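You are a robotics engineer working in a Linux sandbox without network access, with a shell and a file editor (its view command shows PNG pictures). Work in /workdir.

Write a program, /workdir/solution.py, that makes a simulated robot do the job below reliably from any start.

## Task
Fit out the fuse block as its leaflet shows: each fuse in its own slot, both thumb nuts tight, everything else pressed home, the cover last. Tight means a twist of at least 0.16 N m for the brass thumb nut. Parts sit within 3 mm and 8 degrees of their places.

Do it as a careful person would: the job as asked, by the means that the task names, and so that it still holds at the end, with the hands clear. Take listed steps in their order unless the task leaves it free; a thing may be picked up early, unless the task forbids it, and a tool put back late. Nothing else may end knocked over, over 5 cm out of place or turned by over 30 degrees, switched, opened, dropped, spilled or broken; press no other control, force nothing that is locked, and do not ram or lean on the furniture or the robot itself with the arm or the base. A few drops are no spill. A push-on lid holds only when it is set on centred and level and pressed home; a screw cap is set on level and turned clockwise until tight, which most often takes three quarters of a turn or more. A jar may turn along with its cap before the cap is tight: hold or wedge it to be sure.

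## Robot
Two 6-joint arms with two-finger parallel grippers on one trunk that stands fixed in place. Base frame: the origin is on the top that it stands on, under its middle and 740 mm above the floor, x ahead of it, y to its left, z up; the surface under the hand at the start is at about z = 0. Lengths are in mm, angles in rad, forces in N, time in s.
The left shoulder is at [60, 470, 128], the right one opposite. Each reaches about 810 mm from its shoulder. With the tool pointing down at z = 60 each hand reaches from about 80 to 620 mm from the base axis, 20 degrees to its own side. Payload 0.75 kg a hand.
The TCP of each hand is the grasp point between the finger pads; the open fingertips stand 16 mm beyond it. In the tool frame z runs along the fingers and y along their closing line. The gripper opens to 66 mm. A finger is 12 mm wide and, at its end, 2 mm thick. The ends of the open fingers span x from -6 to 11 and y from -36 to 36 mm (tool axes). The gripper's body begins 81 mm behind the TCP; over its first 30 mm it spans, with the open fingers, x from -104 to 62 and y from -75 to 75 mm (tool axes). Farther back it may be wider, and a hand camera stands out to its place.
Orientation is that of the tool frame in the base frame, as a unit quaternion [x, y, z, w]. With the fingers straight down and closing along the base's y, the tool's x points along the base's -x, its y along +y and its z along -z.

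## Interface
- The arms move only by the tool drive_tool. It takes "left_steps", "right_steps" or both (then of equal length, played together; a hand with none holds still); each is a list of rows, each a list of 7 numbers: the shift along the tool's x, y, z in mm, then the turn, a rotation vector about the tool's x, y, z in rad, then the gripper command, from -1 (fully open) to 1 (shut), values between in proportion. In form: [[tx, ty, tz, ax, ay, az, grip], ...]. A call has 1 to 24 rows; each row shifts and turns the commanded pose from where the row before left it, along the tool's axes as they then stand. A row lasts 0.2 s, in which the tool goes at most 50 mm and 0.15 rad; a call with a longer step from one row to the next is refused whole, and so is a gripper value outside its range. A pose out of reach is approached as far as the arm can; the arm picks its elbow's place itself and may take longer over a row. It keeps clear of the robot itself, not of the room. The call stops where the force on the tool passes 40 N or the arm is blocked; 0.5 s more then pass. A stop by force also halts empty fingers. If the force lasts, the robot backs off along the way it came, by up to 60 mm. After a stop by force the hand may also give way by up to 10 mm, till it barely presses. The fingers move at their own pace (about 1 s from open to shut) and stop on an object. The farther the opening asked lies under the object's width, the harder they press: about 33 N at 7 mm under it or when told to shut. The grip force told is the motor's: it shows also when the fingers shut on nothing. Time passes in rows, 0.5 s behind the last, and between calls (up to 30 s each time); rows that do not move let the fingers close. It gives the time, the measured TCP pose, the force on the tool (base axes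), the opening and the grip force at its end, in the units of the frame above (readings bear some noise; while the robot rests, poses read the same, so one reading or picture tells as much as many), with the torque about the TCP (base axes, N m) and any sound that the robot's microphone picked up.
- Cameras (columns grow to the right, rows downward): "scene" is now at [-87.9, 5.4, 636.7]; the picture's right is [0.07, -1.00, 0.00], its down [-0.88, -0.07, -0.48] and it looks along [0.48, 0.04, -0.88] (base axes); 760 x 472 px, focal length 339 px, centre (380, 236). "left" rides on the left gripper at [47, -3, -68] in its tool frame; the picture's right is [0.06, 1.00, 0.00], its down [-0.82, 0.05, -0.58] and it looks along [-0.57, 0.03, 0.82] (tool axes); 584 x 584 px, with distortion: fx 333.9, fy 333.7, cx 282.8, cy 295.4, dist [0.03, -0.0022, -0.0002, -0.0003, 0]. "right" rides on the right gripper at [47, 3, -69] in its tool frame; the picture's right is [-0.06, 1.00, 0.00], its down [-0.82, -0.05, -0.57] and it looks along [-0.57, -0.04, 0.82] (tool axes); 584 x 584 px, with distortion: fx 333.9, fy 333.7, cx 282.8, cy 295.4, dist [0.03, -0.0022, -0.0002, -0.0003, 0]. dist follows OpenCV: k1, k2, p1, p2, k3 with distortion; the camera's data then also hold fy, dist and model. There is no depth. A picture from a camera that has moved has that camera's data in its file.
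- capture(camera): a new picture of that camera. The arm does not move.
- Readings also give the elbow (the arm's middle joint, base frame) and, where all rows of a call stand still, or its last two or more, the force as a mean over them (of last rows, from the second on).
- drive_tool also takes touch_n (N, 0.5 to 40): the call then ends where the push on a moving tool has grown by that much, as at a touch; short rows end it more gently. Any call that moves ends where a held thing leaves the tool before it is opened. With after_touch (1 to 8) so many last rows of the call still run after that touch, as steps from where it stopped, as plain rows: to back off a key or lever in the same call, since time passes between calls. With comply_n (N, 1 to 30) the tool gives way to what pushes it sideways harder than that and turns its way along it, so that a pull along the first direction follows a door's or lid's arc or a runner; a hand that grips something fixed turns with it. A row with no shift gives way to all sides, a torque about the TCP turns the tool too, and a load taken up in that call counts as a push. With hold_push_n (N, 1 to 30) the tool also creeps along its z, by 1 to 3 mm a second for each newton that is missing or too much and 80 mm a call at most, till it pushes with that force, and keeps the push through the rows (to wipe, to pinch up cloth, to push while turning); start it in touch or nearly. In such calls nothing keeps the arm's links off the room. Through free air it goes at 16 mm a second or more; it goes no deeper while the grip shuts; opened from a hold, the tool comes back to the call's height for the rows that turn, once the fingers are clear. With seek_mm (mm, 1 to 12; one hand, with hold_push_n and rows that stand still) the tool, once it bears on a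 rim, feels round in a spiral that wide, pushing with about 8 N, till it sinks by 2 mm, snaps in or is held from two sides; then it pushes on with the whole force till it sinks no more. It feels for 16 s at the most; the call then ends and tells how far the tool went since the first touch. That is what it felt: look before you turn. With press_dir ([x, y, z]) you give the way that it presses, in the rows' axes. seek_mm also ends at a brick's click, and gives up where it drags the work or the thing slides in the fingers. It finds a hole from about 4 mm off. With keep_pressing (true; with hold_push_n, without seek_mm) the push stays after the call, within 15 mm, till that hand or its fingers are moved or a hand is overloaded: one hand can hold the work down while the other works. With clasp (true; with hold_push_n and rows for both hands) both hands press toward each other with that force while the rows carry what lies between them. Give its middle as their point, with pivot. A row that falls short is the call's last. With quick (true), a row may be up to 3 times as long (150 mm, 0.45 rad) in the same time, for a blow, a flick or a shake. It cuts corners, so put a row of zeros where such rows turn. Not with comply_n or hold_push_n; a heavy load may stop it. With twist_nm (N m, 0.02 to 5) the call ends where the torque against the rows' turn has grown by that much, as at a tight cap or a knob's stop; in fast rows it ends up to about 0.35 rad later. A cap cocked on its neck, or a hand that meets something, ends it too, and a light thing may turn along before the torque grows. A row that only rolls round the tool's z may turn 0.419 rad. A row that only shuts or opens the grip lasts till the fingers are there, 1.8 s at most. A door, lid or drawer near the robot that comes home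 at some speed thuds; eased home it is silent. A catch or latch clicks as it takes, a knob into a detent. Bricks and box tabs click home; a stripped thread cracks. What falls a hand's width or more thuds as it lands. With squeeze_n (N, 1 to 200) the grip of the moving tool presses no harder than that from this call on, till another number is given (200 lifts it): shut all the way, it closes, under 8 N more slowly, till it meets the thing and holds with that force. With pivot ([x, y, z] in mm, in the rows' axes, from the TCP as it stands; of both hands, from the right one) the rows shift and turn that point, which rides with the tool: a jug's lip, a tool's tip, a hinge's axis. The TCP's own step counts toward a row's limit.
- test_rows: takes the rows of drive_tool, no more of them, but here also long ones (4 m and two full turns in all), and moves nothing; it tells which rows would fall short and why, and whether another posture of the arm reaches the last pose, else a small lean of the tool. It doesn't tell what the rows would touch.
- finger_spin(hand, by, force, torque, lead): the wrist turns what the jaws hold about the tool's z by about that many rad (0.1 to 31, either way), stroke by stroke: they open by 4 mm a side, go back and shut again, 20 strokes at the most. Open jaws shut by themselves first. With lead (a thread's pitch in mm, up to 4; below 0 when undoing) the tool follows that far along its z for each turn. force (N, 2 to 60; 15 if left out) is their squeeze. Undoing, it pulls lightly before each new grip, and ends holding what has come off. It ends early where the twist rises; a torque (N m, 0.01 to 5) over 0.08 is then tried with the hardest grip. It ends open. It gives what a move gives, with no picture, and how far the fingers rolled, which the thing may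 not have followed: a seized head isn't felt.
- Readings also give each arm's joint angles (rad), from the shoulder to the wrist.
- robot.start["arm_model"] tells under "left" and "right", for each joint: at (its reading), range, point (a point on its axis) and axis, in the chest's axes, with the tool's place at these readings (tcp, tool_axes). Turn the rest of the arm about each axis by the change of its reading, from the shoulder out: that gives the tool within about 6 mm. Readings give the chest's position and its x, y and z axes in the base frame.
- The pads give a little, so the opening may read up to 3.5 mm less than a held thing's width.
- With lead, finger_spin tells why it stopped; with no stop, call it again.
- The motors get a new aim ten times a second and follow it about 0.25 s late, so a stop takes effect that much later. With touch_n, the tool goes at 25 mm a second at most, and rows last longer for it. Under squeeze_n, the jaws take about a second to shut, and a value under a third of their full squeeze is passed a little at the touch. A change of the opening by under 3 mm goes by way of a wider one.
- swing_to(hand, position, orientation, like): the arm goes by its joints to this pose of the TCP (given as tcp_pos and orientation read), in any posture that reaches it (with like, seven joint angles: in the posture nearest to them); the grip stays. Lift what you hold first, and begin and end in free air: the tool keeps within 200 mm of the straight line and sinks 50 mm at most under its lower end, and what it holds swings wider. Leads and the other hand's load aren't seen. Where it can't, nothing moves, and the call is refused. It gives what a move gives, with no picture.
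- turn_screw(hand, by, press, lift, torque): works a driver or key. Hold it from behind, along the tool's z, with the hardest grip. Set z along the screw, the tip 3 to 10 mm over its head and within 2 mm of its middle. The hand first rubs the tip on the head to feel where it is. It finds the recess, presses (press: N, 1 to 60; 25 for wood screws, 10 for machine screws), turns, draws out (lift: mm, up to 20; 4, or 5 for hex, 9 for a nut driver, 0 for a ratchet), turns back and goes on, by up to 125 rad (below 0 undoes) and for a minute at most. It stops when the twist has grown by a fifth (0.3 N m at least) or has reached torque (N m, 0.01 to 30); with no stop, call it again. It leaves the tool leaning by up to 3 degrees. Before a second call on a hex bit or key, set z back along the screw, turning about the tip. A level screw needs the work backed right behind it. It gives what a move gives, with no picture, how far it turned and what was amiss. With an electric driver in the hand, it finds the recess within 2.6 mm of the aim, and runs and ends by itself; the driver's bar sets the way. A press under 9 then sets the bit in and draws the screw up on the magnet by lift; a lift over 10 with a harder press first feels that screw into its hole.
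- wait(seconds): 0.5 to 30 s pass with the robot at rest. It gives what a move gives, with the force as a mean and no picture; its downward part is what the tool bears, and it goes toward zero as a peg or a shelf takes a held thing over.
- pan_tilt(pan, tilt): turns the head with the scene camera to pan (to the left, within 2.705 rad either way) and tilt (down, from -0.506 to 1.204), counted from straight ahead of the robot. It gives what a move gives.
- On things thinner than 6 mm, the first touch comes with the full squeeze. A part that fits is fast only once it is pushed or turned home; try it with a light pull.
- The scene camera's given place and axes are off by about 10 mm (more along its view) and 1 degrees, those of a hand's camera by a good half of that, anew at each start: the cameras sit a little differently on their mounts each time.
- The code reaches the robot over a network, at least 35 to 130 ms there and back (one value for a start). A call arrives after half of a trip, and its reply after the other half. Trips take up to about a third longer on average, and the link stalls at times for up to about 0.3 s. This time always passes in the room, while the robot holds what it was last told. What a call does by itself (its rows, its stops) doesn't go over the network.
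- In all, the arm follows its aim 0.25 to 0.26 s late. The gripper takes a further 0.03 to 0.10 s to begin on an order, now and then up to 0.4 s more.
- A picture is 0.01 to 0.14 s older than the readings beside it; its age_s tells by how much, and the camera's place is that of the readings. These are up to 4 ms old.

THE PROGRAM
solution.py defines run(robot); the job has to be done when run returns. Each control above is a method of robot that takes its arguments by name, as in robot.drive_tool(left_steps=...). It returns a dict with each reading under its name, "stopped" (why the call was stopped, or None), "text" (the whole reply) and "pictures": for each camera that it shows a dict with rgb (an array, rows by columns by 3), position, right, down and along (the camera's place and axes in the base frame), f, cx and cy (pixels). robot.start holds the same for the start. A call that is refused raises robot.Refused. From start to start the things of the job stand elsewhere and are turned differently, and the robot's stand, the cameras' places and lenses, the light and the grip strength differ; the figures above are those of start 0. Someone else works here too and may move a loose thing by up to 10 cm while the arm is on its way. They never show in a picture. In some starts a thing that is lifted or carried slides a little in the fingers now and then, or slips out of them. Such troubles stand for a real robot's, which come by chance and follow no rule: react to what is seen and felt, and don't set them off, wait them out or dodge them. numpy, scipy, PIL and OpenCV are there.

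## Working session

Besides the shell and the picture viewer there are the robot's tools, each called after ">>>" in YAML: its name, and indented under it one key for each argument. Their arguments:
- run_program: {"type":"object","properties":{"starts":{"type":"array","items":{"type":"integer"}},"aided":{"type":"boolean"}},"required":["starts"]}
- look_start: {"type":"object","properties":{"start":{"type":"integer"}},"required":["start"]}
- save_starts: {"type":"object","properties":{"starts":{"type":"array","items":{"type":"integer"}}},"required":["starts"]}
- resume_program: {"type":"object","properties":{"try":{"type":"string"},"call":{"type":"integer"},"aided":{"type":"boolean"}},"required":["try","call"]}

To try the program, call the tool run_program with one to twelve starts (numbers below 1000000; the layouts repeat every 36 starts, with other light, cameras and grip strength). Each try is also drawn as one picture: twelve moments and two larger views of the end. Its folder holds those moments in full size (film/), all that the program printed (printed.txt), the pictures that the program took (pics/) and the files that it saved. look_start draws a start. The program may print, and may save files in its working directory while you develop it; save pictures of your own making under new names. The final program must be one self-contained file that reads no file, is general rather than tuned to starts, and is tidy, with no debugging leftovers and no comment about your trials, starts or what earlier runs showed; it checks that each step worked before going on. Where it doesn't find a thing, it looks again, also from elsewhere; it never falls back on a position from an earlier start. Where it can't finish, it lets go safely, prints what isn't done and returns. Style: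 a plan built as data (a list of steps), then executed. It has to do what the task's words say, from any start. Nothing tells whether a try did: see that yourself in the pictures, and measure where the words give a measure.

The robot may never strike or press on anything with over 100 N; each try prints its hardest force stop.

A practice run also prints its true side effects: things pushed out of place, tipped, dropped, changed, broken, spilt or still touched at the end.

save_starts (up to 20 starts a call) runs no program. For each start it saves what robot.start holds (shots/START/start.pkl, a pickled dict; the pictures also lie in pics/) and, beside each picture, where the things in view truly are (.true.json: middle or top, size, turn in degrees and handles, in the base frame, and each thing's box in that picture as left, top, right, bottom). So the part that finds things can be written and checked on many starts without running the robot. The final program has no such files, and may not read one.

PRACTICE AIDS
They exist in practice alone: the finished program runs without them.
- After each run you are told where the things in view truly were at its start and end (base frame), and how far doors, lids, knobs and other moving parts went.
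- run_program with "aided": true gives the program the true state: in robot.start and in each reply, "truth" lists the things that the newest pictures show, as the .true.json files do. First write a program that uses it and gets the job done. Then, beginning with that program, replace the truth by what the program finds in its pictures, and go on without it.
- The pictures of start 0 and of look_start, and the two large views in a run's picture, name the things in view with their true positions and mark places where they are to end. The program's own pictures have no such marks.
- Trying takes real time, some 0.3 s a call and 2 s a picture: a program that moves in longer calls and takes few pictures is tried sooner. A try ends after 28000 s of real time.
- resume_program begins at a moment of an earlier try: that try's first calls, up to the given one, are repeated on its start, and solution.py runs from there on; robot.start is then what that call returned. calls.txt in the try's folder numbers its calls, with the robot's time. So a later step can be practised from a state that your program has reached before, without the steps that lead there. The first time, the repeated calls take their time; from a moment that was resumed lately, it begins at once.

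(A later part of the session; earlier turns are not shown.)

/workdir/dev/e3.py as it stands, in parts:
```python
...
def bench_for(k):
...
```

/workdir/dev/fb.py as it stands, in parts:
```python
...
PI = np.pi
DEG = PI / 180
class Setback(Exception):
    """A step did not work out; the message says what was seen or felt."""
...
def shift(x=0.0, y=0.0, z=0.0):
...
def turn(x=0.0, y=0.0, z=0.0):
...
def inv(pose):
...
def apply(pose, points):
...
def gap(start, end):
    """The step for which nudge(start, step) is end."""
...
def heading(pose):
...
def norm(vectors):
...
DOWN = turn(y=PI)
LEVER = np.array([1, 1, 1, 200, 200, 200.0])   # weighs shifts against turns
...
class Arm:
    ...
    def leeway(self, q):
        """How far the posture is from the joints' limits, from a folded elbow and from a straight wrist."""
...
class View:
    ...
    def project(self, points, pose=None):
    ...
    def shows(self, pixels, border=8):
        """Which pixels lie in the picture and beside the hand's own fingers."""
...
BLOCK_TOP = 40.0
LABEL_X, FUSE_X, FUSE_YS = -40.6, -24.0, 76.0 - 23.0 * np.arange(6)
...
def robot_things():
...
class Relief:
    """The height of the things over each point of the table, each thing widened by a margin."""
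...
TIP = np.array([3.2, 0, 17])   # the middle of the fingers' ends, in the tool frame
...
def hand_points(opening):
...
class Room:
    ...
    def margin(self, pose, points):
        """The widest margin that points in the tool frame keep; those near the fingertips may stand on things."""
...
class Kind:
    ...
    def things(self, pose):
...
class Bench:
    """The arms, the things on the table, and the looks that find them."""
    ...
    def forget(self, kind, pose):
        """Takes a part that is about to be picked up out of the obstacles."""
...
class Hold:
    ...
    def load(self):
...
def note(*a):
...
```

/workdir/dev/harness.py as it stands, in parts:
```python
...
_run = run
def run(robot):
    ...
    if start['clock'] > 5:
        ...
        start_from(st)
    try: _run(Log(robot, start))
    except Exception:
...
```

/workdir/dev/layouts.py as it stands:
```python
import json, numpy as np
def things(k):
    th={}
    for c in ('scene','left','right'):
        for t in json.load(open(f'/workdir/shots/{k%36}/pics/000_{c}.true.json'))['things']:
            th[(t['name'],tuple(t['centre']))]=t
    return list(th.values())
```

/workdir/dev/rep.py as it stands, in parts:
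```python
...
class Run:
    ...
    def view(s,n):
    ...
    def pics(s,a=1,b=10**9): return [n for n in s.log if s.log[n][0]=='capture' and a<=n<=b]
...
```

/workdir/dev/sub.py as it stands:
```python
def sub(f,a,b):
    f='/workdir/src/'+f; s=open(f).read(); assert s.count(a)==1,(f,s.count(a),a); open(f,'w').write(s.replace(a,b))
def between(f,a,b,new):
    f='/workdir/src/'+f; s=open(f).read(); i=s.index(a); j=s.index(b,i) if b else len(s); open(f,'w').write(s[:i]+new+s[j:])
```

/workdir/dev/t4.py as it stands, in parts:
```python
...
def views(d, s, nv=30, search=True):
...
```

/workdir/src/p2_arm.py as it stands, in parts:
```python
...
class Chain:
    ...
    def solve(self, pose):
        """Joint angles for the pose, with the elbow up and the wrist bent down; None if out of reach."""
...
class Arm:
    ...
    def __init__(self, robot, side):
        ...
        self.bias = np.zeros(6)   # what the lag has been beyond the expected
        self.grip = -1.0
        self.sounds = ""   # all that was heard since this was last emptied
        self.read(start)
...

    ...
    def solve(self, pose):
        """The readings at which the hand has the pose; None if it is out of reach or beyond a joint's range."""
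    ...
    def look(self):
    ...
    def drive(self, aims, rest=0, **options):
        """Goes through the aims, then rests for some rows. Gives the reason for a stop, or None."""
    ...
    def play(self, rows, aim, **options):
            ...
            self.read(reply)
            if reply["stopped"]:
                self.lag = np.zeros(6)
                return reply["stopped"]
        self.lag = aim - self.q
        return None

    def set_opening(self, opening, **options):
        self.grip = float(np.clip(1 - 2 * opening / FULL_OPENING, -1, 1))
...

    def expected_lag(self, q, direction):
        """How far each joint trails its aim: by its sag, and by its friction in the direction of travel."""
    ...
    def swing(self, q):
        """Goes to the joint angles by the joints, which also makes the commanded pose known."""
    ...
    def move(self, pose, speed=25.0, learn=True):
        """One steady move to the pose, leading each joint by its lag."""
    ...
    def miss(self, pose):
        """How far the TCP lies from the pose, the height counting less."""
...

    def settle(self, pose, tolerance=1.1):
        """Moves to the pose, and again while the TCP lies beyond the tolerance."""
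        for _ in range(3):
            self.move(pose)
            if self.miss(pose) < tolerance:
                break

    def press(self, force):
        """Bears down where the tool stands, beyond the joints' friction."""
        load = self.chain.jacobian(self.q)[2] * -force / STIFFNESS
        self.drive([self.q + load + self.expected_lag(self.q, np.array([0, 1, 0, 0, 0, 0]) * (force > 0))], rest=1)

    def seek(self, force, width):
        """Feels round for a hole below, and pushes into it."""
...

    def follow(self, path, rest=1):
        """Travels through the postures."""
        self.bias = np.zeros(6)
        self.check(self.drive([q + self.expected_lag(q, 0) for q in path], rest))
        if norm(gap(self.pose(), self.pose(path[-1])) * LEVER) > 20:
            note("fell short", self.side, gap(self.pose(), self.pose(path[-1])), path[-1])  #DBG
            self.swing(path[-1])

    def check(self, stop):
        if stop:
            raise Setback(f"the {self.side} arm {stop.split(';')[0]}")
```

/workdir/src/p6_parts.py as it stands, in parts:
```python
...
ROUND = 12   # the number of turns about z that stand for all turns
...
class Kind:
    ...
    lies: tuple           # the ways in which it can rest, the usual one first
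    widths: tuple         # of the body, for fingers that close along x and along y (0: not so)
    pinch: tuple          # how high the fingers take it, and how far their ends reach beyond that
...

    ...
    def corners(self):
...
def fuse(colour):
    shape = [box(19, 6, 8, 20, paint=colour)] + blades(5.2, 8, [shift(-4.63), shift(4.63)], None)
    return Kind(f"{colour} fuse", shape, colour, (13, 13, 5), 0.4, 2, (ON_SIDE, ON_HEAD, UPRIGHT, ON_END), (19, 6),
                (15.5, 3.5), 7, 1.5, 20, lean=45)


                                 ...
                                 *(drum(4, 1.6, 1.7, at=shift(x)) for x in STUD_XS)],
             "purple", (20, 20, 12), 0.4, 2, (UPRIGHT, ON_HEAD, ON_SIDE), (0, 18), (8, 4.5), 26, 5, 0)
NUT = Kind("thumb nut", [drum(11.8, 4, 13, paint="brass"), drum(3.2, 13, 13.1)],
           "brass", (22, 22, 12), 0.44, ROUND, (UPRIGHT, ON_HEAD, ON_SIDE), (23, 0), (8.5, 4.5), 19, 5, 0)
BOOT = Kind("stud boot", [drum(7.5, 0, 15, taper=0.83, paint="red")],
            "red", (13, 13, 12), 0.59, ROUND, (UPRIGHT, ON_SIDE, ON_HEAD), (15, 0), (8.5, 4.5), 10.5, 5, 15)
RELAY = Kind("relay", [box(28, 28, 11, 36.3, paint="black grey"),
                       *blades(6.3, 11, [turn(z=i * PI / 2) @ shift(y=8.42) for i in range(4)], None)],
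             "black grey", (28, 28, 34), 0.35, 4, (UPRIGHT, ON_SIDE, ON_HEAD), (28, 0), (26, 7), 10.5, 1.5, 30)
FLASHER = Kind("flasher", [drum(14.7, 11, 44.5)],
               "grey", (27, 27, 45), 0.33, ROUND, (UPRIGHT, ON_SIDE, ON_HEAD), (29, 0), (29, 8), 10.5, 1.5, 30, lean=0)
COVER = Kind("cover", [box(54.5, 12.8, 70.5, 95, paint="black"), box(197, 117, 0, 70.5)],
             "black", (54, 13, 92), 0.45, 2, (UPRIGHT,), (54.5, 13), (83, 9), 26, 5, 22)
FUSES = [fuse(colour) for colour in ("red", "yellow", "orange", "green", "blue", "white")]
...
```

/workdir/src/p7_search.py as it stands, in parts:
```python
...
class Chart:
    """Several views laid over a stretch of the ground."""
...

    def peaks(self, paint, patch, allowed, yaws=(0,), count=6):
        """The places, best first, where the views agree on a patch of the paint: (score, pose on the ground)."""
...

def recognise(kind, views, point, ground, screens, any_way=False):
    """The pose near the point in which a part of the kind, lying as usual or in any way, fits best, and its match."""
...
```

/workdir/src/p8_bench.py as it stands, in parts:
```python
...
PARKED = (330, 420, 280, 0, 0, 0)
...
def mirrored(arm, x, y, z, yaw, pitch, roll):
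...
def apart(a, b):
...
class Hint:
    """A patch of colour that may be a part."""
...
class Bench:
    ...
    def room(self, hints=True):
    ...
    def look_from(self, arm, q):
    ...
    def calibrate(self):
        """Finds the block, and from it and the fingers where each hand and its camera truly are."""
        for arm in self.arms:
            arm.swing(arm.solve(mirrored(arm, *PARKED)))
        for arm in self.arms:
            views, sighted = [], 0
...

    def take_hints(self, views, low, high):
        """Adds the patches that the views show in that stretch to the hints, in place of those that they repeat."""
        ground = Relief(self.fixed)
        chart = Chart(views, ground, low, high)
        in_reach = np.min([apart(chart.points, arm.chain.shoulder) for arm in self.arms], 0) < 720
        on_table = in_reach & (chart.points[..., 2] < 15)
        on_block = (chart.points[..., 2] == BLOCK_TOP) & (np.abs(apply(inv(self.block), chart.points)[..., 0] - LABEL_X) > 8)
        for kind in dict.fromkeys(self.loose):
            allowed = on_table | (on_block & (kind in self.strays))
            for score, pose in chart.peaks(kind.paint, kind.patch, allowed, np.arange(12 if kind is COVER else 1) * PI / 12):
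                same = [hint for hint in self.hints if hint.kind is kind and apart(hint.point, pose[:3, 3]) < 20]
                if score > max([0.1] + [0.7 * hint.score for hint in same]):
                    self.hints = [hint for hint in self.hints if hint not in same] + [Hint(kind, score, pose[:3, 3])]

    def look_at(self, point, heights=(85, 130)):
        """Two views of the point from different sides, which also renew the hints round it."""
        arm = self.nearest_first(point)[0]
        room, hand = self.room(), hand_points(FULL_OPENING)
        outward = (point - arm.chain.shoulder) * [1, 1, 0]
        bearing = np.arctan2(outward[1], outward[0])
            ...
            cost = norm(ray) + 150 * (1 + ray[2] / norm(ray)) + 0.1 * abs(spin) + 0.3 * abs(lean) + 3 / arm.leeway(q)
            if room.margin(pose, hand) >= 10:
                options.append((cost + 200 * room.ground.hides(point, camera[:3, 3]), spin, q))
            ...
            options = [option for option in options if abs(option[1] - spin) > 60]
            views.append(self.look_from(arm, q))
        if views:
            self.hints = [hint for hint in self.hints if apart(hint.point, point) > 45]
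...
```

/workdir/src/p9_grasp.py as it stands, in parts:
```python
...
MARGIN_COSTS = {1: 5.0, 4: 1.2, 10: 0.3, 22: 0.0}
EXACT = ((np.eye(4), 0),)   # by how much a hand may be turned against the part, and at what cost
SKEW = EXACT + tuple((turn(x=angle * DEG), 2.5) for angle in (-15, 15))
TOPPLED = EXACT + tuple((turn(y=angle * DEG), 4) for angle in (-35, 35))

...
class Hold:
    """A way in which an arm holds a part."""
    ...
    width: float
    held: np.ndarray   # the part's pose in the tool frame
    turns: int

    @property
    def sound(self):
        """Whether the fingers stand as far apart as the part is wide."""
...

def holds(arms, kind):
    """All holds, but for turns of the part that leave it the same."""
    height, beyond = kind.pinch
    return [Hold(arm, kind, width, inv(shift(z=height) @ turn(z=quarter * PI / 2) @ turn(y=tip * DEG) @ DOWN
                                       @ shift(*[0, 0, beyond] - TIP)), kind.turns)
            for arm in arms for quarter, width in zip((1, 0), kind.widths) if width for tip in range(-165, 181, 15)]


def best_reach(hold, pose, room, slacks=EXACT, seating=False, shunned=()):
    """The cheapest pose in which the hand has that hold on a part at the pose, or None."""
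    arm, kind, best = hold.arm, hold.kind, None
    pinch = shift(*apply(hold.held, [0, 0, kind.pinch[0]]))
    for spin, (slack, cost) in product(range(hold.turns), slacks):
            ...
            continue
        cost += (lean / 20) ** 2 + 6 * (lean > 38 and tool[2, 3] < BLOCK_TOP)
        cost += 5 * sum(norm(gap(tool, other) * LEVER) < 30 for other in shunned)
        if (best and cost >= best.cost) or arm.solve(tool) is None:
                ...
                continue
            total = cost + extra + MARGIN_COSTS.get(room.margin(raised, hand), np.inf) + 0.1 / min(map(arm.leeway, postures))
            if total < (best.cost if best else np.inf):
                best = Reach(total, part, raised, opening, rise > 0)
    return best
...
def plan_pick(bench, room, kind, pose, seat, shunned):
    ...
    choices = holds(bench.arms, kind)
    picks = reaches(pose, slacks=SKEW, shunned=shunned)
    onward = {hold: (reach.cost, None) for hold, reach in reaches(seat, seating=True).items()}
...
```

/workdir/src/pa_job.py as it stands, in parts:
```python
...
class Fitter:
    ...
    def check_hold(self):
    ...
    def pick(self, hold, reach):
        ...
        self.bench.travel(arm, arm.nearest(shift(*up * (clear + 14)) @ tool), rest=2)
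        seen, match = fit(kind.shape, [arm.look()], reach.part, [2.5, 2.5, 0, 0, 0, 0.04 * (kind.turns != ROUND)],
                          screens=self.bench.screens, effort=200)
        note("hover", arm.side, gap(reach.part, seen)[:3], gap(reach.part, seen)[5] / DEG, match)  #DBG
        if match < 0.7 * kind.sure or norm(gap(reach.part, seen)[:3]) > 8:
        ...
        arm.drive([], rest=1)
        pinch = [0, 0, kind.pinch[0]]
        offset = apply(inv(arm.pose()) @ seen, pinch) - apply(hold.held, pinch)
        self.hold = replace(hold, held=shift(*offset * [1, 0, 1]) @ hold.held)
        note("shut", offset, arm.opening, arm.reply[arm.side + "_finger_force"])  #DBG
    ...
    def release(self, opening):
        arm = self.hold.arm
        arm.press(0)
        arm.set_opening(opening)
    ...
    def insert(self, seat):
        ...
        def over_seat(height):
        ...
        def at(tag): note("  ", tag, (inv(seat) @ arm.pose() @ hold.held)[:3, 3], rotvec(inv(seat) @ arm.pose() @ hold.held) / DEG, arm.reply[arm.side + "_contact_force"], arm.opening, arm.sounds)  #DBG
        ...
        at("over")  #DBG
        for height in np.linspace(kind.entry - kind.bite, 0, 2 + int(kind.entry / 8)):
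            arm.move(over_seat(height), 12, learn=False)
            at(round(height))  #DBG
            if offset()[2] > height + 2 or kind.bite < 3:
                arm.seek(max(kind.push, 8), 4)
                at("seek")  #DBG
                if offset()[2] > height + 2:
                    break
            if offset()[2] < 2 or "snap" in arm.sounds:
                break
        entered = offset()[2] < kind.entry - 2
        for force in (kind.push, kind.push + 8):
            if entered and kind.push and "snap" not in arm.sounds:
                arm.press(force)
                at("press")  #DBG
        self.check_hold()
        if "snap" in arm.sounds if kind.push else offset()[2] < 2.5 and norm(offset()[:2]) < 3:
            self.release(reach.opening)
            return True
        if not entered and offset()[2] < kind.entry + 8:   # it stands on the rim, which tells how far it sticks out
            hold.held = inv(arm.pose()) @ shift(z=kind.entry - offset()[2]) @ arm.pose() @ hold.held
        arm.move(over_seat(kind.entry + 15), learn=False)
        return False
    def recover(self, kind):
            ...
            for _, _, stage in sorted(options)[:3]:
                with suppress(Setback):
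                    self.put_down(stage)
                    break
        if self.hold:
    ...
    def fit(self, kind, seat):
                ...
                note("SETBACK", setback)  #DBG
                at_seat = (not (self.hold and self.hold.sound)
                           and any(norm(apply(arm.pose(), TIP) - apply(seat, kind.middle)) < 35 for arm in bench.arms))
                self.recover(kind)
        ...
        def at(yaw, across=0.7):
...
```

```bash
cd /workdir/dev
python3 - <<'E'
from sub import *
# ---- arm
sub('p2_arm.py','''        self.grip = -1.0
        self.sounds''','''        self.adrift = True       # whether the lag is only guessed, as after a stop
        self.grip = -1.0
        self.sounds''')
sub('p2_arm.py','''            if reply["stopped"]:
                self.lag = np.zeros(6)
                return''','''            if reply["stopped"]:
                self.lose_aim()
                return''')
sub('p2_arm.py','''    def set_opening(''','''    def lose_aim(self):
        self.bias, self.adrift = np.zeros(6), True
        self.lag = self.expected_lag(self.q, 0)

    def set_opening(''')
sub('p2_arm.py','''            self.lag = aim - self.q
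        except self.robot.Refused:
            self.lag = self.expected_lag(self.q, 0)
''','''            self.lag, self.adrift = aim - self.q, False
        except self.robot.Refused:
            self.lose_aim()
''')
between('p2_arm.py','    def settle(','    def press(','''    def settle(self, pose, tolerance=1.1):
        """Moves through free air to the pose, and again while the TCP lies beyond the tolerance."""
        for count in range(6):
            if self.adrift:
                self.swing(self.q)
            self.move(pose)
            if self.miss(pose) < (tolerance if count < 2 else 2.2):
                return
            self.adrift = self.miss(pose) > 5
        raise Setback(f"the {self.side} hand does not settle where it is sent")

''')
between('p2_arm.py','    def follow(','    def check(','''    def follow(self, path, rest=1):
        """Travels through the postures."""
        if self.adrift:
            self.swing(self.q)
        self.bias = np.zeros(6)
        self.check(self.drive([q + self.expected_lag(q, 0) for q in path], rest))
        if self.miss(self.pose(path[-1])) > 40:
            note("fell far short", self.side, gap(self.pose(), self.pose(path[-1])), path[-1])  #DBG
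            self.lose_aim()
            raise Setback(f"the {self.side} arm falls short")
        if norm(gap(self.pose(), self.pose(path[-1])) * LEVER) > 20:
            note("fell short", self.side, gap(self.pose(), self.pose(path[-1])), path[-1])  #DBG
            self.swing(path[-1])

    @property
    def snapped(self):
        """Whether a part was heard to snap in, and not to pop out after that."""
        return self.sounds.rfind("snap") > self.sounds.rfind("pop")

''')
sub('p8_bench.py','''        for arm in self.arms:
            arm.swing(arm.solve(mirrored(arm, *PARKED)))
''','''        for arm in self.arms:
            arm.swing(arm.solve(mirrored(arm, *PARKED)))
''')
# ---- parts
sub('p6_parts.py','''for fingers that close along x and along y (0: not so)''','''for fingers that close along x, y and z (0: not so)''')
sub('p6_parts.py','ON_END), (19, 6),','ON_END), (19, 6, 20),')
sub('p6_parts.py','(0, 18), (8','(0, 18, 14), (8')
sub('p6_parts.py','(23, 0), (8.5','(23, 0, 9), (8.5')
sub('p6_parts.py','(15, 0), (8.5','(15, 0, 15), (8.5')
sub('p6_parts.py','(28, 0), (26','(28, 0, 0), (26')
sub('p6_parts.py','(29, 0), (29','(29, 0, 0), (29')
sub('p6_parts.py','(54.5, 13), (83, 9), 26, 5, 22)','(54.5, 13, 0), (83, 9), 26, 5, 27)')
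# ---- grasp
sub('p9_grasp.py','''SKEW = EXACT + tuple((turn(x=angle * DEG), 2.5) for angle in (-15, 15))
''','''LOOSE = EXACT + tuple(slack for side in (-1, 1) for slack in (
    (shift(x=side * 3), 1.5), (turn(x=side * 15 * DEG), 3), (turn(z=side * 20 * DEG), 3)))
''')
sub('p9_grasp.py','''    held: np.ndarray   # the part's pose in the tool frame
    turns: int
''','''    held: np.ndarray    # the part's pose in the tool frame
    pinch: np.ndarray   # the point of the part that lies between the pads
    turns: int
    cost: float
''')
between('p9_grasp.py','def holds(','def best_reach','''def holds(arms, kind):
    """All holds, but for turns of the part that leave it the same."""
    height, beyond = kind.pinch
    grips = ((height, turn(z=PI / 2), 0), (height, np.eye(4), 0), (np.ptp(kind.corners[:, 2]) / 2, turn(x=PI / 2), 1.5))
    return [Hold(arm, kind, width, inv(shift(z=z) @ jaws @ turn(y=tip * DEG) @ DOWN @ shift(*[0, 0, beyond] - TIP)),
                 np.array([0, 0, z]), kind.turns, cost)
            for arm in arms for width, (z, jaws, cost) in zip(kind.widths, grips) if width for tip in range(-165, 181, 15)]


''')
sub('p9_grasp.py','''apply(hold.held, [0, 0, kind.pinch[0]]))''','''apply(hold.held, hold.pinch))''')
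sub('p9_grasp.py','''        cost += (lean / 20) ** 2 + 6 * (lean > 38 and tool[2, 3] < BLOCK_TOP)
''','''        cost += hold.cost + (lean / 20) ** 2 + 6 * (lean > 38 and tool[2, 3] < BLOCK_TOP)
        cost += 0.5 * ((tool @ arm.mount)[2, 2] > -0.4 and not seating)   # the camera sees the part at a graze
''')
sub('p9_grasp.py','''            total = cost + extra + MARGIN_COSTS.get(room.margin(raised, hand), np.inf) + 0.1 / min(map(arm.leeway, postures))
''','''            total = cost + extra + MARGIN_COSTS.get(room.margin(raised, hand), np.inf) + 0.1 / min(map(arm.leeway, postures))
            total += 1.5 * max(0, rise - 1.5) * (lean < 38)
''')
sub('p9_grasp.py','slacks=SKEW','slacks=LOOSE')
# ---- job
sub('pa_job.py','''        seen, match = fit(kind.shape, [arm.look()], reach.part, [2.5, 2.5, 0, 0, 0, 0.04 * (kind.turns != ROUND)],
                          screens=self.bench.screens, effort=200)
''','''        view = arm.look()
        ray = (reach.part - view.pose)[:3, 3]
        spread = [2.5 * (ray[2] / norm(ray)) ** 2, 2.5, 0, 0, 0, 0.04 * (kind.turns != ROUND)]
        seen, match = fit(kind.shape, [view], reach.part, spread, turn(z=np.arctan2(ray[1], ray[0])),
                          self.bench.screens, effort=200)
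''')
sub('pa_job.py','''        pinch = [0, 0, kind.pinch[0]]
        offset = apply(inv(arm.pose()) @ seen, pinch) - apply(hold.held, pinch)
''','''        offset = apply(inv(arm.pose()) @ seen, hold.pinch) - apply(hold.held, hold.pinch)
''')
sub('pa_job.py','arm.press(0)','arm.press(3)')
between('pa_job.py','        for height in np.linspace(kind.entry - kind.bite','        if not entered and','''        for height in np.linspace(kind.entry - kind.bite, 0, 2 + int(kind.entry / 8)):
            arm.move(over_seat(height), 12, learn=False)
            at(round(height))  #DBG
            if offset()[2] > max(height + 2, 4.5) or kind.bite < 3:
                arm.seek(max(kind.push, 8), 4)
                at("seek")  #DBG
                if offset()[2] > height + 2:
                    break
            if offset()[2] < 2 or arm.snapped:
                break
        entered = offset()[2] < kind.entry - 2
        for force in (kind.push, kind.push + 8):
            if entered and not (arm.snapped if kind.push else offset()[2] < 2):
                arm.press(force)
                at("press")  #DBG
        self.check_hold()
        if arm.snapped if kind.push else offset()[2] < 2.5 and norm(offset()[:2]) < 6:
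            self.release(reach.opening)
            if kind.push and not arm.snapped:
                raise Setback(f"the {kind.name} has popped out again")
            return True
''')
sub('pa_job.py','''at_seat = (not (self.hold and self.hold.sound)
                           and any(norm(apply(arm.pose(), TIP) - apply(seat, kind.middle)) < 35 for arm in bench.arms))''',
'''at_seat = (not (self.hold and self.hold.sound)
                           and any(apart(apply(arm.pose(), TIP), seat[:3, 3]) < 25 for arm in bench.arms))''')
# ---- bench
between('p8_bench.py','    def take_hints(','    def look_at(','''    def take_hints(self, views, low, high):
        """Adds the patches that the views show in that stretch to the hints, in place of those that they repeat."""
        ground = Relief(self.fixed)
        chart = Chart(views, ground, low, high)
        in_reach = np.min([apart(chart.points, arm.chain.shoulder) for arm in self.arms], 0) < 690
        in_reach &= (chart.points[..., 0] > -40) & (Relief(robot_things(), 12)(chart.points) == 0)
        on_table = in_reach & (chart.points[..., 2] < 18)
        on_block = (chart.points[..., 2] == BLOCK_TOP) & (np.abs(apply(inv(self.block), chart.points)[..., 0] - LABEL_X) > 8)
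        for kind in dict.fromkeys(self.loose):
            allowed = on_table | (on_block & (kind in self.strays))
            for score, pose in chart.peaks(kind.paint, kind.patch, allowed, np.arange(12 if kind is COVER else 1) * PI / 12):
                point = pose[:3, 3]
                if "grey" in kind.paint and score > 0.25:   # shadows have this colour too, but not the shape
                    score = 0.3 * score + recognise(kind, best_views(views, point), point, ground, self.screens)[1]
                same = [hint for hint in self.hints if hint.kind is kind and apart(hint.point, point) < 20]
                if score > max([0.1] + [0.7 * hint.score for hint in same]):
                    self.hints = [hint for hint in self.hints if hint not in same] + [Hint(kind, score, point)]

''')
sub('p7_search.py','yaws=(0,), count=6','yaws=(0,), count=9')
sub('p7_search.py','''def recognise(''','''def best_views(views, point):
    return sorted(views, key=lambda view: norm(view.pose[:3, 3] - point) + 1000 * ~view.shows(view.project(point), 25))[:3]


def recognise(''')
sub('p8_bench.py','''            views.append(self.look_from(arm, q))
        if views:''','''            with suppress(Setback):
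                views.append(self.look_from(arm, q))
        if views:''')
sub('p8_bench.py','if room.margin(pose, hand) >= 10:','if room.margin(pose, hand) >= 10 and pose[0, 3] > -30:')
E
cd ..; ./build.sh; cd dev; python3 - <<'E'
from rep import *
r=Run('026_start3'); v=r.view(r.pics(40)[0]); print(v.shows(v.project(np.array([100.,0,0])),25), 1000*~v.shows(v.project(np.array([100.,0,0])),25))
E
python3 e3.py 7 22 30 31 34 18 26 35 | cut -c1-400
```

```text
False 1000
7 [245. -96.] mai:r0/0.4>0/0.4 thu:r0/0.4>0/0.4 thu:r0/0.8>0/0.5 stu:r0/0.5>0/1.3 stu:r0/0.2>0/1.4 whi:l0/0.6Bl45/5.4>45/5.7 blu:l0/2.0Bl45/5.4>45/5.7 gre:l0/0.7Bl45/5.4>45/5.8 ora?:x yel?:r0/0.6Bl45/5.7>45/5.8 red:FAIL rel:l0/0.1>0/0.2 rel:r0/0.2>0/0.4 fla:r0/0.1>0/0.4 cov:r0/0.1>0/0.1 22
22 [295.  55.] mai:l0/0.2>0/0.5 stu:r0/0.2>0/1.4 stu:r0/0.4>0/1.3 whi:l0/1.3Bl45/5.3>45/5.7 gre:l0/0.2Bl45/5.3>45/5.6 ora:FAIL yel:l0/1.4Bl45/5.6>45/5.6 red:l0/0.4Bl45/5.6>45/5.7 rel:l0/0.4>0/0.1 rel:FAIL fla:l15/4.2>0/0.5 cov:r15/0.7>15/0.7 27
30 [294. -46.] mai:r15/1.6>15/1.0 thu:r0/0.4>0/0.4 thu:r0/0.2>0/0.4 stu:r0/0.4>0/1.3 stu:r0/1.3>0/1.3 whi?:x blu:l0/1.6Bl45/5.3>45/5.7 gre:l0/0.5Bl45/5.3>45/5.7 ora:l0/1.3Bl45/5.3>45/5.7 red:l30/7.8Bl45/5.6>45/5.6 rel:l15/1.1>15/0.7 rel:l0/0.4>0/0.5 fla:l0/0.2Tr0/0.2>0/0.4 cov:r0/0.1>0/0.1 27
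31 [294.17 -44.73] mai:r0/0.5>0/0.4 thu:r15/1.9>15/1.0 thu:r0/0.2>0/0.4 stu:r0/0.2>0/1.3 stu:r0/0.1>0/1.3 whi?:x blu:l0/0.4Bl45/5.3>45/5.7 gre:l0/0.2Bl45/5.3>45/5.7 ora:r45/12.1>45/6.6 yel:l0/8.2Bl45/5.6>45/5.7 red:l0/0.1Bl45/5.6>45/5.6 rel:l0/0.1>0/0.2 rel:l0/0.3>0/0.5 fla:l0/0.1Tr0/0.2>0/0.4 cov:r0/0.1>0/0.1 29
34 [245.   5.] mai:r0/0.2>0/0.4 thu:r0/0.2>0/0.4 thu:r0/1.1>0/0.4 stu:r15/0.7>15/1.9 stu:r0/0.7>0/1.3 whi:l0/0.4Bl45/5.3>45/5.8 blu:l0/0.6Bl45/5.3>45/5.8 gre:r0/2.9Bl45/5.3>45/5.8 ora:l0/1.3Bl45/5.3>45/5.7 yel?:x red:l0/3.1Bl45/5.6>45/5.7 rel:l15/1.8>15/0.7 rel:l0/0.1>0/0.4 fla:r0/0.5>0/0.5 cov:r0/0.2>0/0.2 28
18 [294.65  54.57] mai:r0/0.6>0/0.5 thu:l15/0.8>15/1.0 thu:r0/0.1>0/0.4 stu:r0/0.2>0/1.4 stu:r0/0.2>0/1.3 whi:l0/0.4Bl45/5.3>45/5.7 blu:l0/0.3Bl45/5.3>45/5.6 gre:l0/0.2Bl45/5.3>45/5.6 ora:l45/11.7>45/5.6 yel:l0/1.0Bl45/5.6>45/5.6 red:l0/0.4Bl45/5.6>45/5.7 rel:l0/0.6>0/0.1 rel:l0/0.1>0/0.4 fla:l0/0.1>0/0.5 cov:r15/0.7>15/0.7 33
26 [295. -46.] mai:r0/0.2>0/0.4 thu:r0/0.2>0/0.4 thu:r0/0.2>0/0.4 stu:r0/0.1>0/1.3 whi:l45/12.3>45/5.7 blu:r0/1.4Bl45/5.3>45/5.7 gre:l0/0.2Bl45/5.3>45/5.7 ora:l0/0.9Bl45/5.3>45/5.7 yel:l0/1.9Bl45/5.6>45/5.7 red:l0/0.2Bl45/5.6>45/5.6 rel:r15/1.0>15/0.8 rel:l15/1.1>15/1.1 fla:l15/1.9Tr0/0.1>0/0.4 cov:r0/0.1>0/0.1 34
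35 [294.35 -44.96] mai:r0/0.2>0/0.4 thu:r0/0.1>0/0.4 thu:r0/0.2>0/0.4 stu:r0/0.3>0/1.3 stu:r0/0.4>0/1.3 whi:l0/0.6Bl45/5.3>45/5.7 blu:l0/1.3Bl45/5.3>45/5.7 gre:r0/1.4Bl45/5.3>45/5.7 ora:l0/0.2Bl45/5.3>45/5.7 yel:l45/12.2>45/5.7 red:l0/0.1Bl45/5.6>45/5.6 rel:l0/0.2>0/0.2 rel:l0/0.1>0/0.5 fla:r0/0.2>0/0.4 cov:r0/0.2>0/0.1 31
```

```bash
cd /workdir/dev; python3 - <<'E'
from e3 import *
P=pickle.load(open('places.pkl','rb'))
for k,names in ((7,['red fuse']),(22,['orange fuse','black relay']),(30,['red fuse']),(18,['orange fuse']),(26,['white fuse']),(35,['yellow fuse']),(31,['orange fuse'])):
    B,F=P[k]; ts=things(k)
    print(k,'foot',F[:2,3],round(heading(F)/DEG),[ (t['centre'],t['yaw']) for t in ts if t['name'] in('leaflet','fuse rest')])
    for t in ts:
        if t['name'] in names:
            c=np.array(t['centre']); print('   ',t['name'],c,t['yaw'],'reach',round(apart(c,np.array([60,470,0]))),[(u['name'],round(apart(c,np.array(u['centre'])))) for u in ts if u is not t and apart(c,np.array(u['centre']))<70])
E
```

```text
7 foot [484. -14.] 0 [([270.0, 205.0, 7.0], -90.0)]
    red fuse [177. 427.   3.] -119.0 reach 125 []
22 foot [384. 538.] 0 [([320.0, 355.0, 7.0], -90.0), ([618.0, 142.0, 133.0], -89.0)]
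    orange fuse [420. 317.   3.] 146.0 reach 391 [('white fuse', 66)]
    black relay [333. 196.  18.] -128.0 reach 387 []
    black relay [421. 523.  18.] -123.0 reach 365 []
30 foot [512.  30.] 0 [([320.0, 255.0, 7.0], -90.0), ([630.0, 35.0, 133.0], -89.0)]
    red fuse [126. 370.   3.] 64.0 reach 120 []
18 foot [504.01 249.48] 3 [([320.0, 355.0, 7.0], -90.0)]
    orange fuse [180. 516.   3.] 28.0 reach 129 []
26 foot [522.    51.74] 2 [([320.0, 255.0, 7.0], -90.0), ([620.0, 47.0, 133.0], -88.0)]
    white fuse [483.  34.   3.] -158.0 reach 607 [('yellow fuse', 49)]
35 foot [490.03 114.78] -4 [([320.0, 255.0, 7.0], -90.0)]
    yellow fuse [154. 359.   3.] 25.0 reach 145 []
31 foot [524.    -0.26] 2 [([320.0, 255.0, 7.0], -90.0)]
    orange fuse [463.  -3.   3.] -104.0 reach 621 [('black relay', 56)]
```

```bash
cd /workdir/dev; python3 - <<'E'
from e3 import *
b,parts=bench_for(7)
kd,p,_=[x for x in parts if x[0].name=='red fuse'][0]
b.forget(kd,p); room=b.room()
print(b.arms[0].chain.limits)
for h in holds(b.arms[:1],kd):
    for spin in range(2):
        tool=p@turn(z=PI*spin)@inv(h.held); lean=np.arccos(np.clip(-tool[2,2],-1,1))/DEG
        if lean<50:
            q=h.arm.chain.solve(tool); q2=h.arm.chain.solve(shift(z=20)@tool)
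            print(h.width,round(lean),tool[:3,2],q,None if q is None else round(h.arm.leeway(q),2),None if q2 is None else round(h.arm.leeway(q2),2),room.margin(shift(z=2)@tool,hand_points(33)))
E
```

```text
[[-3.05  3.05]
 [-1.82  1.22]
 [ 0.03  3.11]
 [-3.05  3.05]
 [-1.83  2.2 ]
 [-3.05  3.05]]
19 45 [-0.34 -0.62 -0.71] [-0.43  0.05  2.63  0.47  1.18 -2.85] 0.02 0.03 0
19 30 [-0.24 -0.44 -0.87] [-0.27 -0.2   2.72  0.42  1.04 -2.64] -0.07 -0.05 0
19 15 [-0.13 -0.23 -0.97] [-0.01 -0.41  2.79  0.29  0.91 -2.28] -0.14 -0.1 0
19 0 [-0. -0. -1.] [ 0.39 -0.52  2.83  0.    0.83 -1.69] -0.18 -0.14 0
19 15 [ 0.13  0.23 -0.97] [ 0.82 -0.46  2.83 -0.32  0.88 -1.03] -0.18 -0.14 0
19 30 [ 0.24  0.44 -0.87] [ 1.15 -0.25  2.79 -0.5   0.99 -0.57] -0.14 -0.11 0
19 45 [ 0.34  0.62 -0.71] [ 1.34  0.02  2.72 -0.56  1.11 -0.3 ] -0.07 -0.06 0
19 45 [ 0.34  0.62 -0.71] [ 1.32 -0.02  2.73 -0.57  1.13  2.82] -0.08 -0.06 0
19 30 [ 0.24  0.44 -0.87] [ 1.12 -0.28  2.8  -0.51  1.01  2.54] -0.15 -0.12 0
19 15 [ 0.13  0.23 -0.97] [ 0.78 -0.47  2.83 -0.33  0.88  2.07] -0.18 -0.14 0
19 0 [ 0.  0. -1.] [ 0.34 -0.52  2.83 -0.    0.83  1.4 ] -0.18 -0.14 0
19 15 [-0.13 -0.23 -0.97] [-0.05 -0.39  2.78  0.28  0.91  0.83] -0.13 -0.1 0
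19 30 [-0.24 -0.44 -0.87] [-0.29 -0.17  2.71  0.42  1.03  0.48] -0.06 -0.04 0
19 45 [-0.34 -0.62 -0.71] [-0.44  0.08  2.62  0.47  1.17  0.28] 0.03 0.04 0
20 15 [ 0.23 -0.13 -0.97] None None None 0
20 30 [ 0.44 -0.24 -0.87] None None None 0
20 45 [ 0.62 -0.34 -0.71] None None None 0
20 45 [-0.62  0.34 -0.71] [ 0.42  0.19  2.4  -0.06  1.34  3.1 ] -0.04 -0.04 0
20 30 [-0.44  0.24 -0.87] [ 0.4  -0.03  2.54 -0.06  1.16  3.08] -0.02 -0.02 0
20 15 [-0.23  0.13 -0.97] [ 0.38 -0.27  2.68 -0.04  0.99  3.04] -0.03 -0.0 0
20 0 [-0.  0. -1.] [ 0.32 -0.53  2.84 -0.    0.84  2.95] -0.19 -0.14 0
20 15 [ 0.23 -0.13 -0.97] None None None 0
20 30 [ 0.44 -0.24 -0.87] None None None 0
20 45 [ 0.62 -0.34 -0.71] None None None 0
20 45 [-0.62  0.34 -0.71] [ 0.42  0.19  2.4  -0.06  1.34  3.1 ] -0.04 -0.04 0
20 30 [-0.44  0.24 -0.87] [ 0.4  -0.03  2.54 -0.06  1.16  3.08] -0.02 -0.02 0
20 15 [-0.23  0.13 -0.97] [ 0.38 -0.27  2.68 -0.04  0.99  3.04] -0.03 -0.0 0
20 0 [-0.  0. -1.] [ 0.32 -0.53  2.84  0.    0.84  2.95] -0.19 -0.14 0
```

```bash
cd /workdir/dev; python3 - <<'E'
from sub import *
between('p9_grasp.py','def holds(','def best_reach','''def holds(arms, kind):
    """All holds, but for turns of the part that leave it the same."""
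    (height, beyond), (along_x, along_y, along_z) = kind.pinch, kind.widths
    grips = [(along_x, height, turn(z=PI / 2), 0), (along_y, height, np.eye(4), 0)]
    grips += [(along_z, np.ptp(kind.corners[:, 2]) / 2, turn(x=side * PI / 2), 1.5) for side in (-1, 1)]
    return [Hold(arm, kind, width, inv(shift(z=z) @ jaws @ turn(y=tip * DEG) @ DOWN @ shift(*[0, 0, beyond] - TIP)),
                 np.array([0, 0, z]), kind.turns, cost)
            for arm in arms for width, z, jaws, cost in grips if width for tip in range(-165, 181, 15)]


''')
sub('../dev/harness.py','''    try: _run(Log''','''    only = json.load(open('/workdir/only.json')).get(os.getcwd().split('start')[-1]) if os.path.exists('/workdir/only.json') else None
    if only:
        global PLAN
        everything = [s.kind for s in PLAN]; init = Bench.__init__
        Bench.__init__ = lambda self, robot, kinds: init(self, robot, everything)
        PLAN = [s for s in PLAN if any(s.kind.name.startswith(o) for o in only)]
    try: _run(Log''')
E
cd ..; cat > only.json <<'E'
{"0":["blue"],"5":["green"],"7":["orange","yellow","red"],"13":["white"],"14":["yellow"],"16":["white"],"17":["blue"],"21":["red","green"],"24":["red"],"27":["green"],"30":["white","red"],"31":["yellow","white","orange"],"34":["yellow","green"],"18":["orange"],"26":["white"],"35":["yellow"]}
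E
./build.sh dev; cd dev; python3 e3.py 7 30 18 35 | cut -c1-400
```

```text
7 [245. -96.] mai:r0/0.4>0/0.4 thu:r0/0.4>0/0.4 thu:r0/0.8>0/0.5 stu:r0/0.5>0/1.3 stu:r0/0.2>0/1.4 whi:l0/0.6Bl45/5.4>45/5.7 blu:l0/2.0Bl45/5.4>45/5.7 gre:l0/0.7Bl45/5.4>45/5.8 ora?:x yel?:r0/0.6Bl45/5.7>45/5.8 red:l30/6.6Bl45/5.7>45/5.8 rel:l0/0.1>0/0.2 rel:r0/0.2>0/0.4 fla:r0/0.1>0/0.4 cov:r0/0.1>0/0.1 38
30 [294. -46.] mai:r15/1.6>15/1.0 thu:r0/0.4>0/0.4 thu:r0/0.2>0/0.4 stu:r0/0.4>0/1.3 stu:r0/1.3>0/1.3 whi?:x blu:l0/1.6Bl45/5.3>45/5.7 gre:l0/0.5Bl45/5.3>45/5.7 ora:l0/1.3Bl45/5.3>45/5.7 red:l30/7.8Bl45/5.6>45/5.6 rel:l15/1.1>15/0.7 rel:l0/0.4>0/0.5 fla:l0/0.2Tr0/0.2>0/0.4 cov:r0/0.1>0/0.1 38
18 [294.65  54.57] mai:r0/0.6>0/0.5 thu:l15/0.8>15/1.0 thu:r0/0.1>0/0.4 stu:r0/0.2>0/1.4 stu:r0/0.2>0/1.3 whi:l0/0.4Bl45/5.3>45/5.7 blu:l0/0.3Bl45/5.3>45/5.6 gre:l0/0.2Bl45/5.3>45/5.6 ora:l45/11.7>45/5.6 yel:l0/1.0Bl45/5.6>45/5.6 red:l0/0.4Bl45/5.6>45/5.7 rel:l0/0.6>0/0.1 rel:l0/0.1>0/0.4 fla:l0/0.1>0/0.5 cov:r15/0.7>15/0.7 48
35 [294.35 -44.96] mai:r0/0.2>0/0.4 thu:r0/0.1>0/0.4 thu:r0/0.2>0/0.4 stu:r0/0.3>0/1.3 stu:r0/0.4>0/1.3 whi:l0/0.6Bl45/5.3>45/5.7 blu:l0/1.3Bl45/5.3>45/5.7 gre:r0/1.4Bl45/5.3>45/5.7 ora:l0/0.2Bl45/5.3>45/5.7 yel:l45/12.2>45/5.7 red:l0/0.1Bl45/5.6>45/5.6 rel:l0/0.2>0/0.2 rel:l0/0.1>0/0.5 fla:r0/0.2>0/0.4 cov:r0/0.2>0/0.1 43
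```

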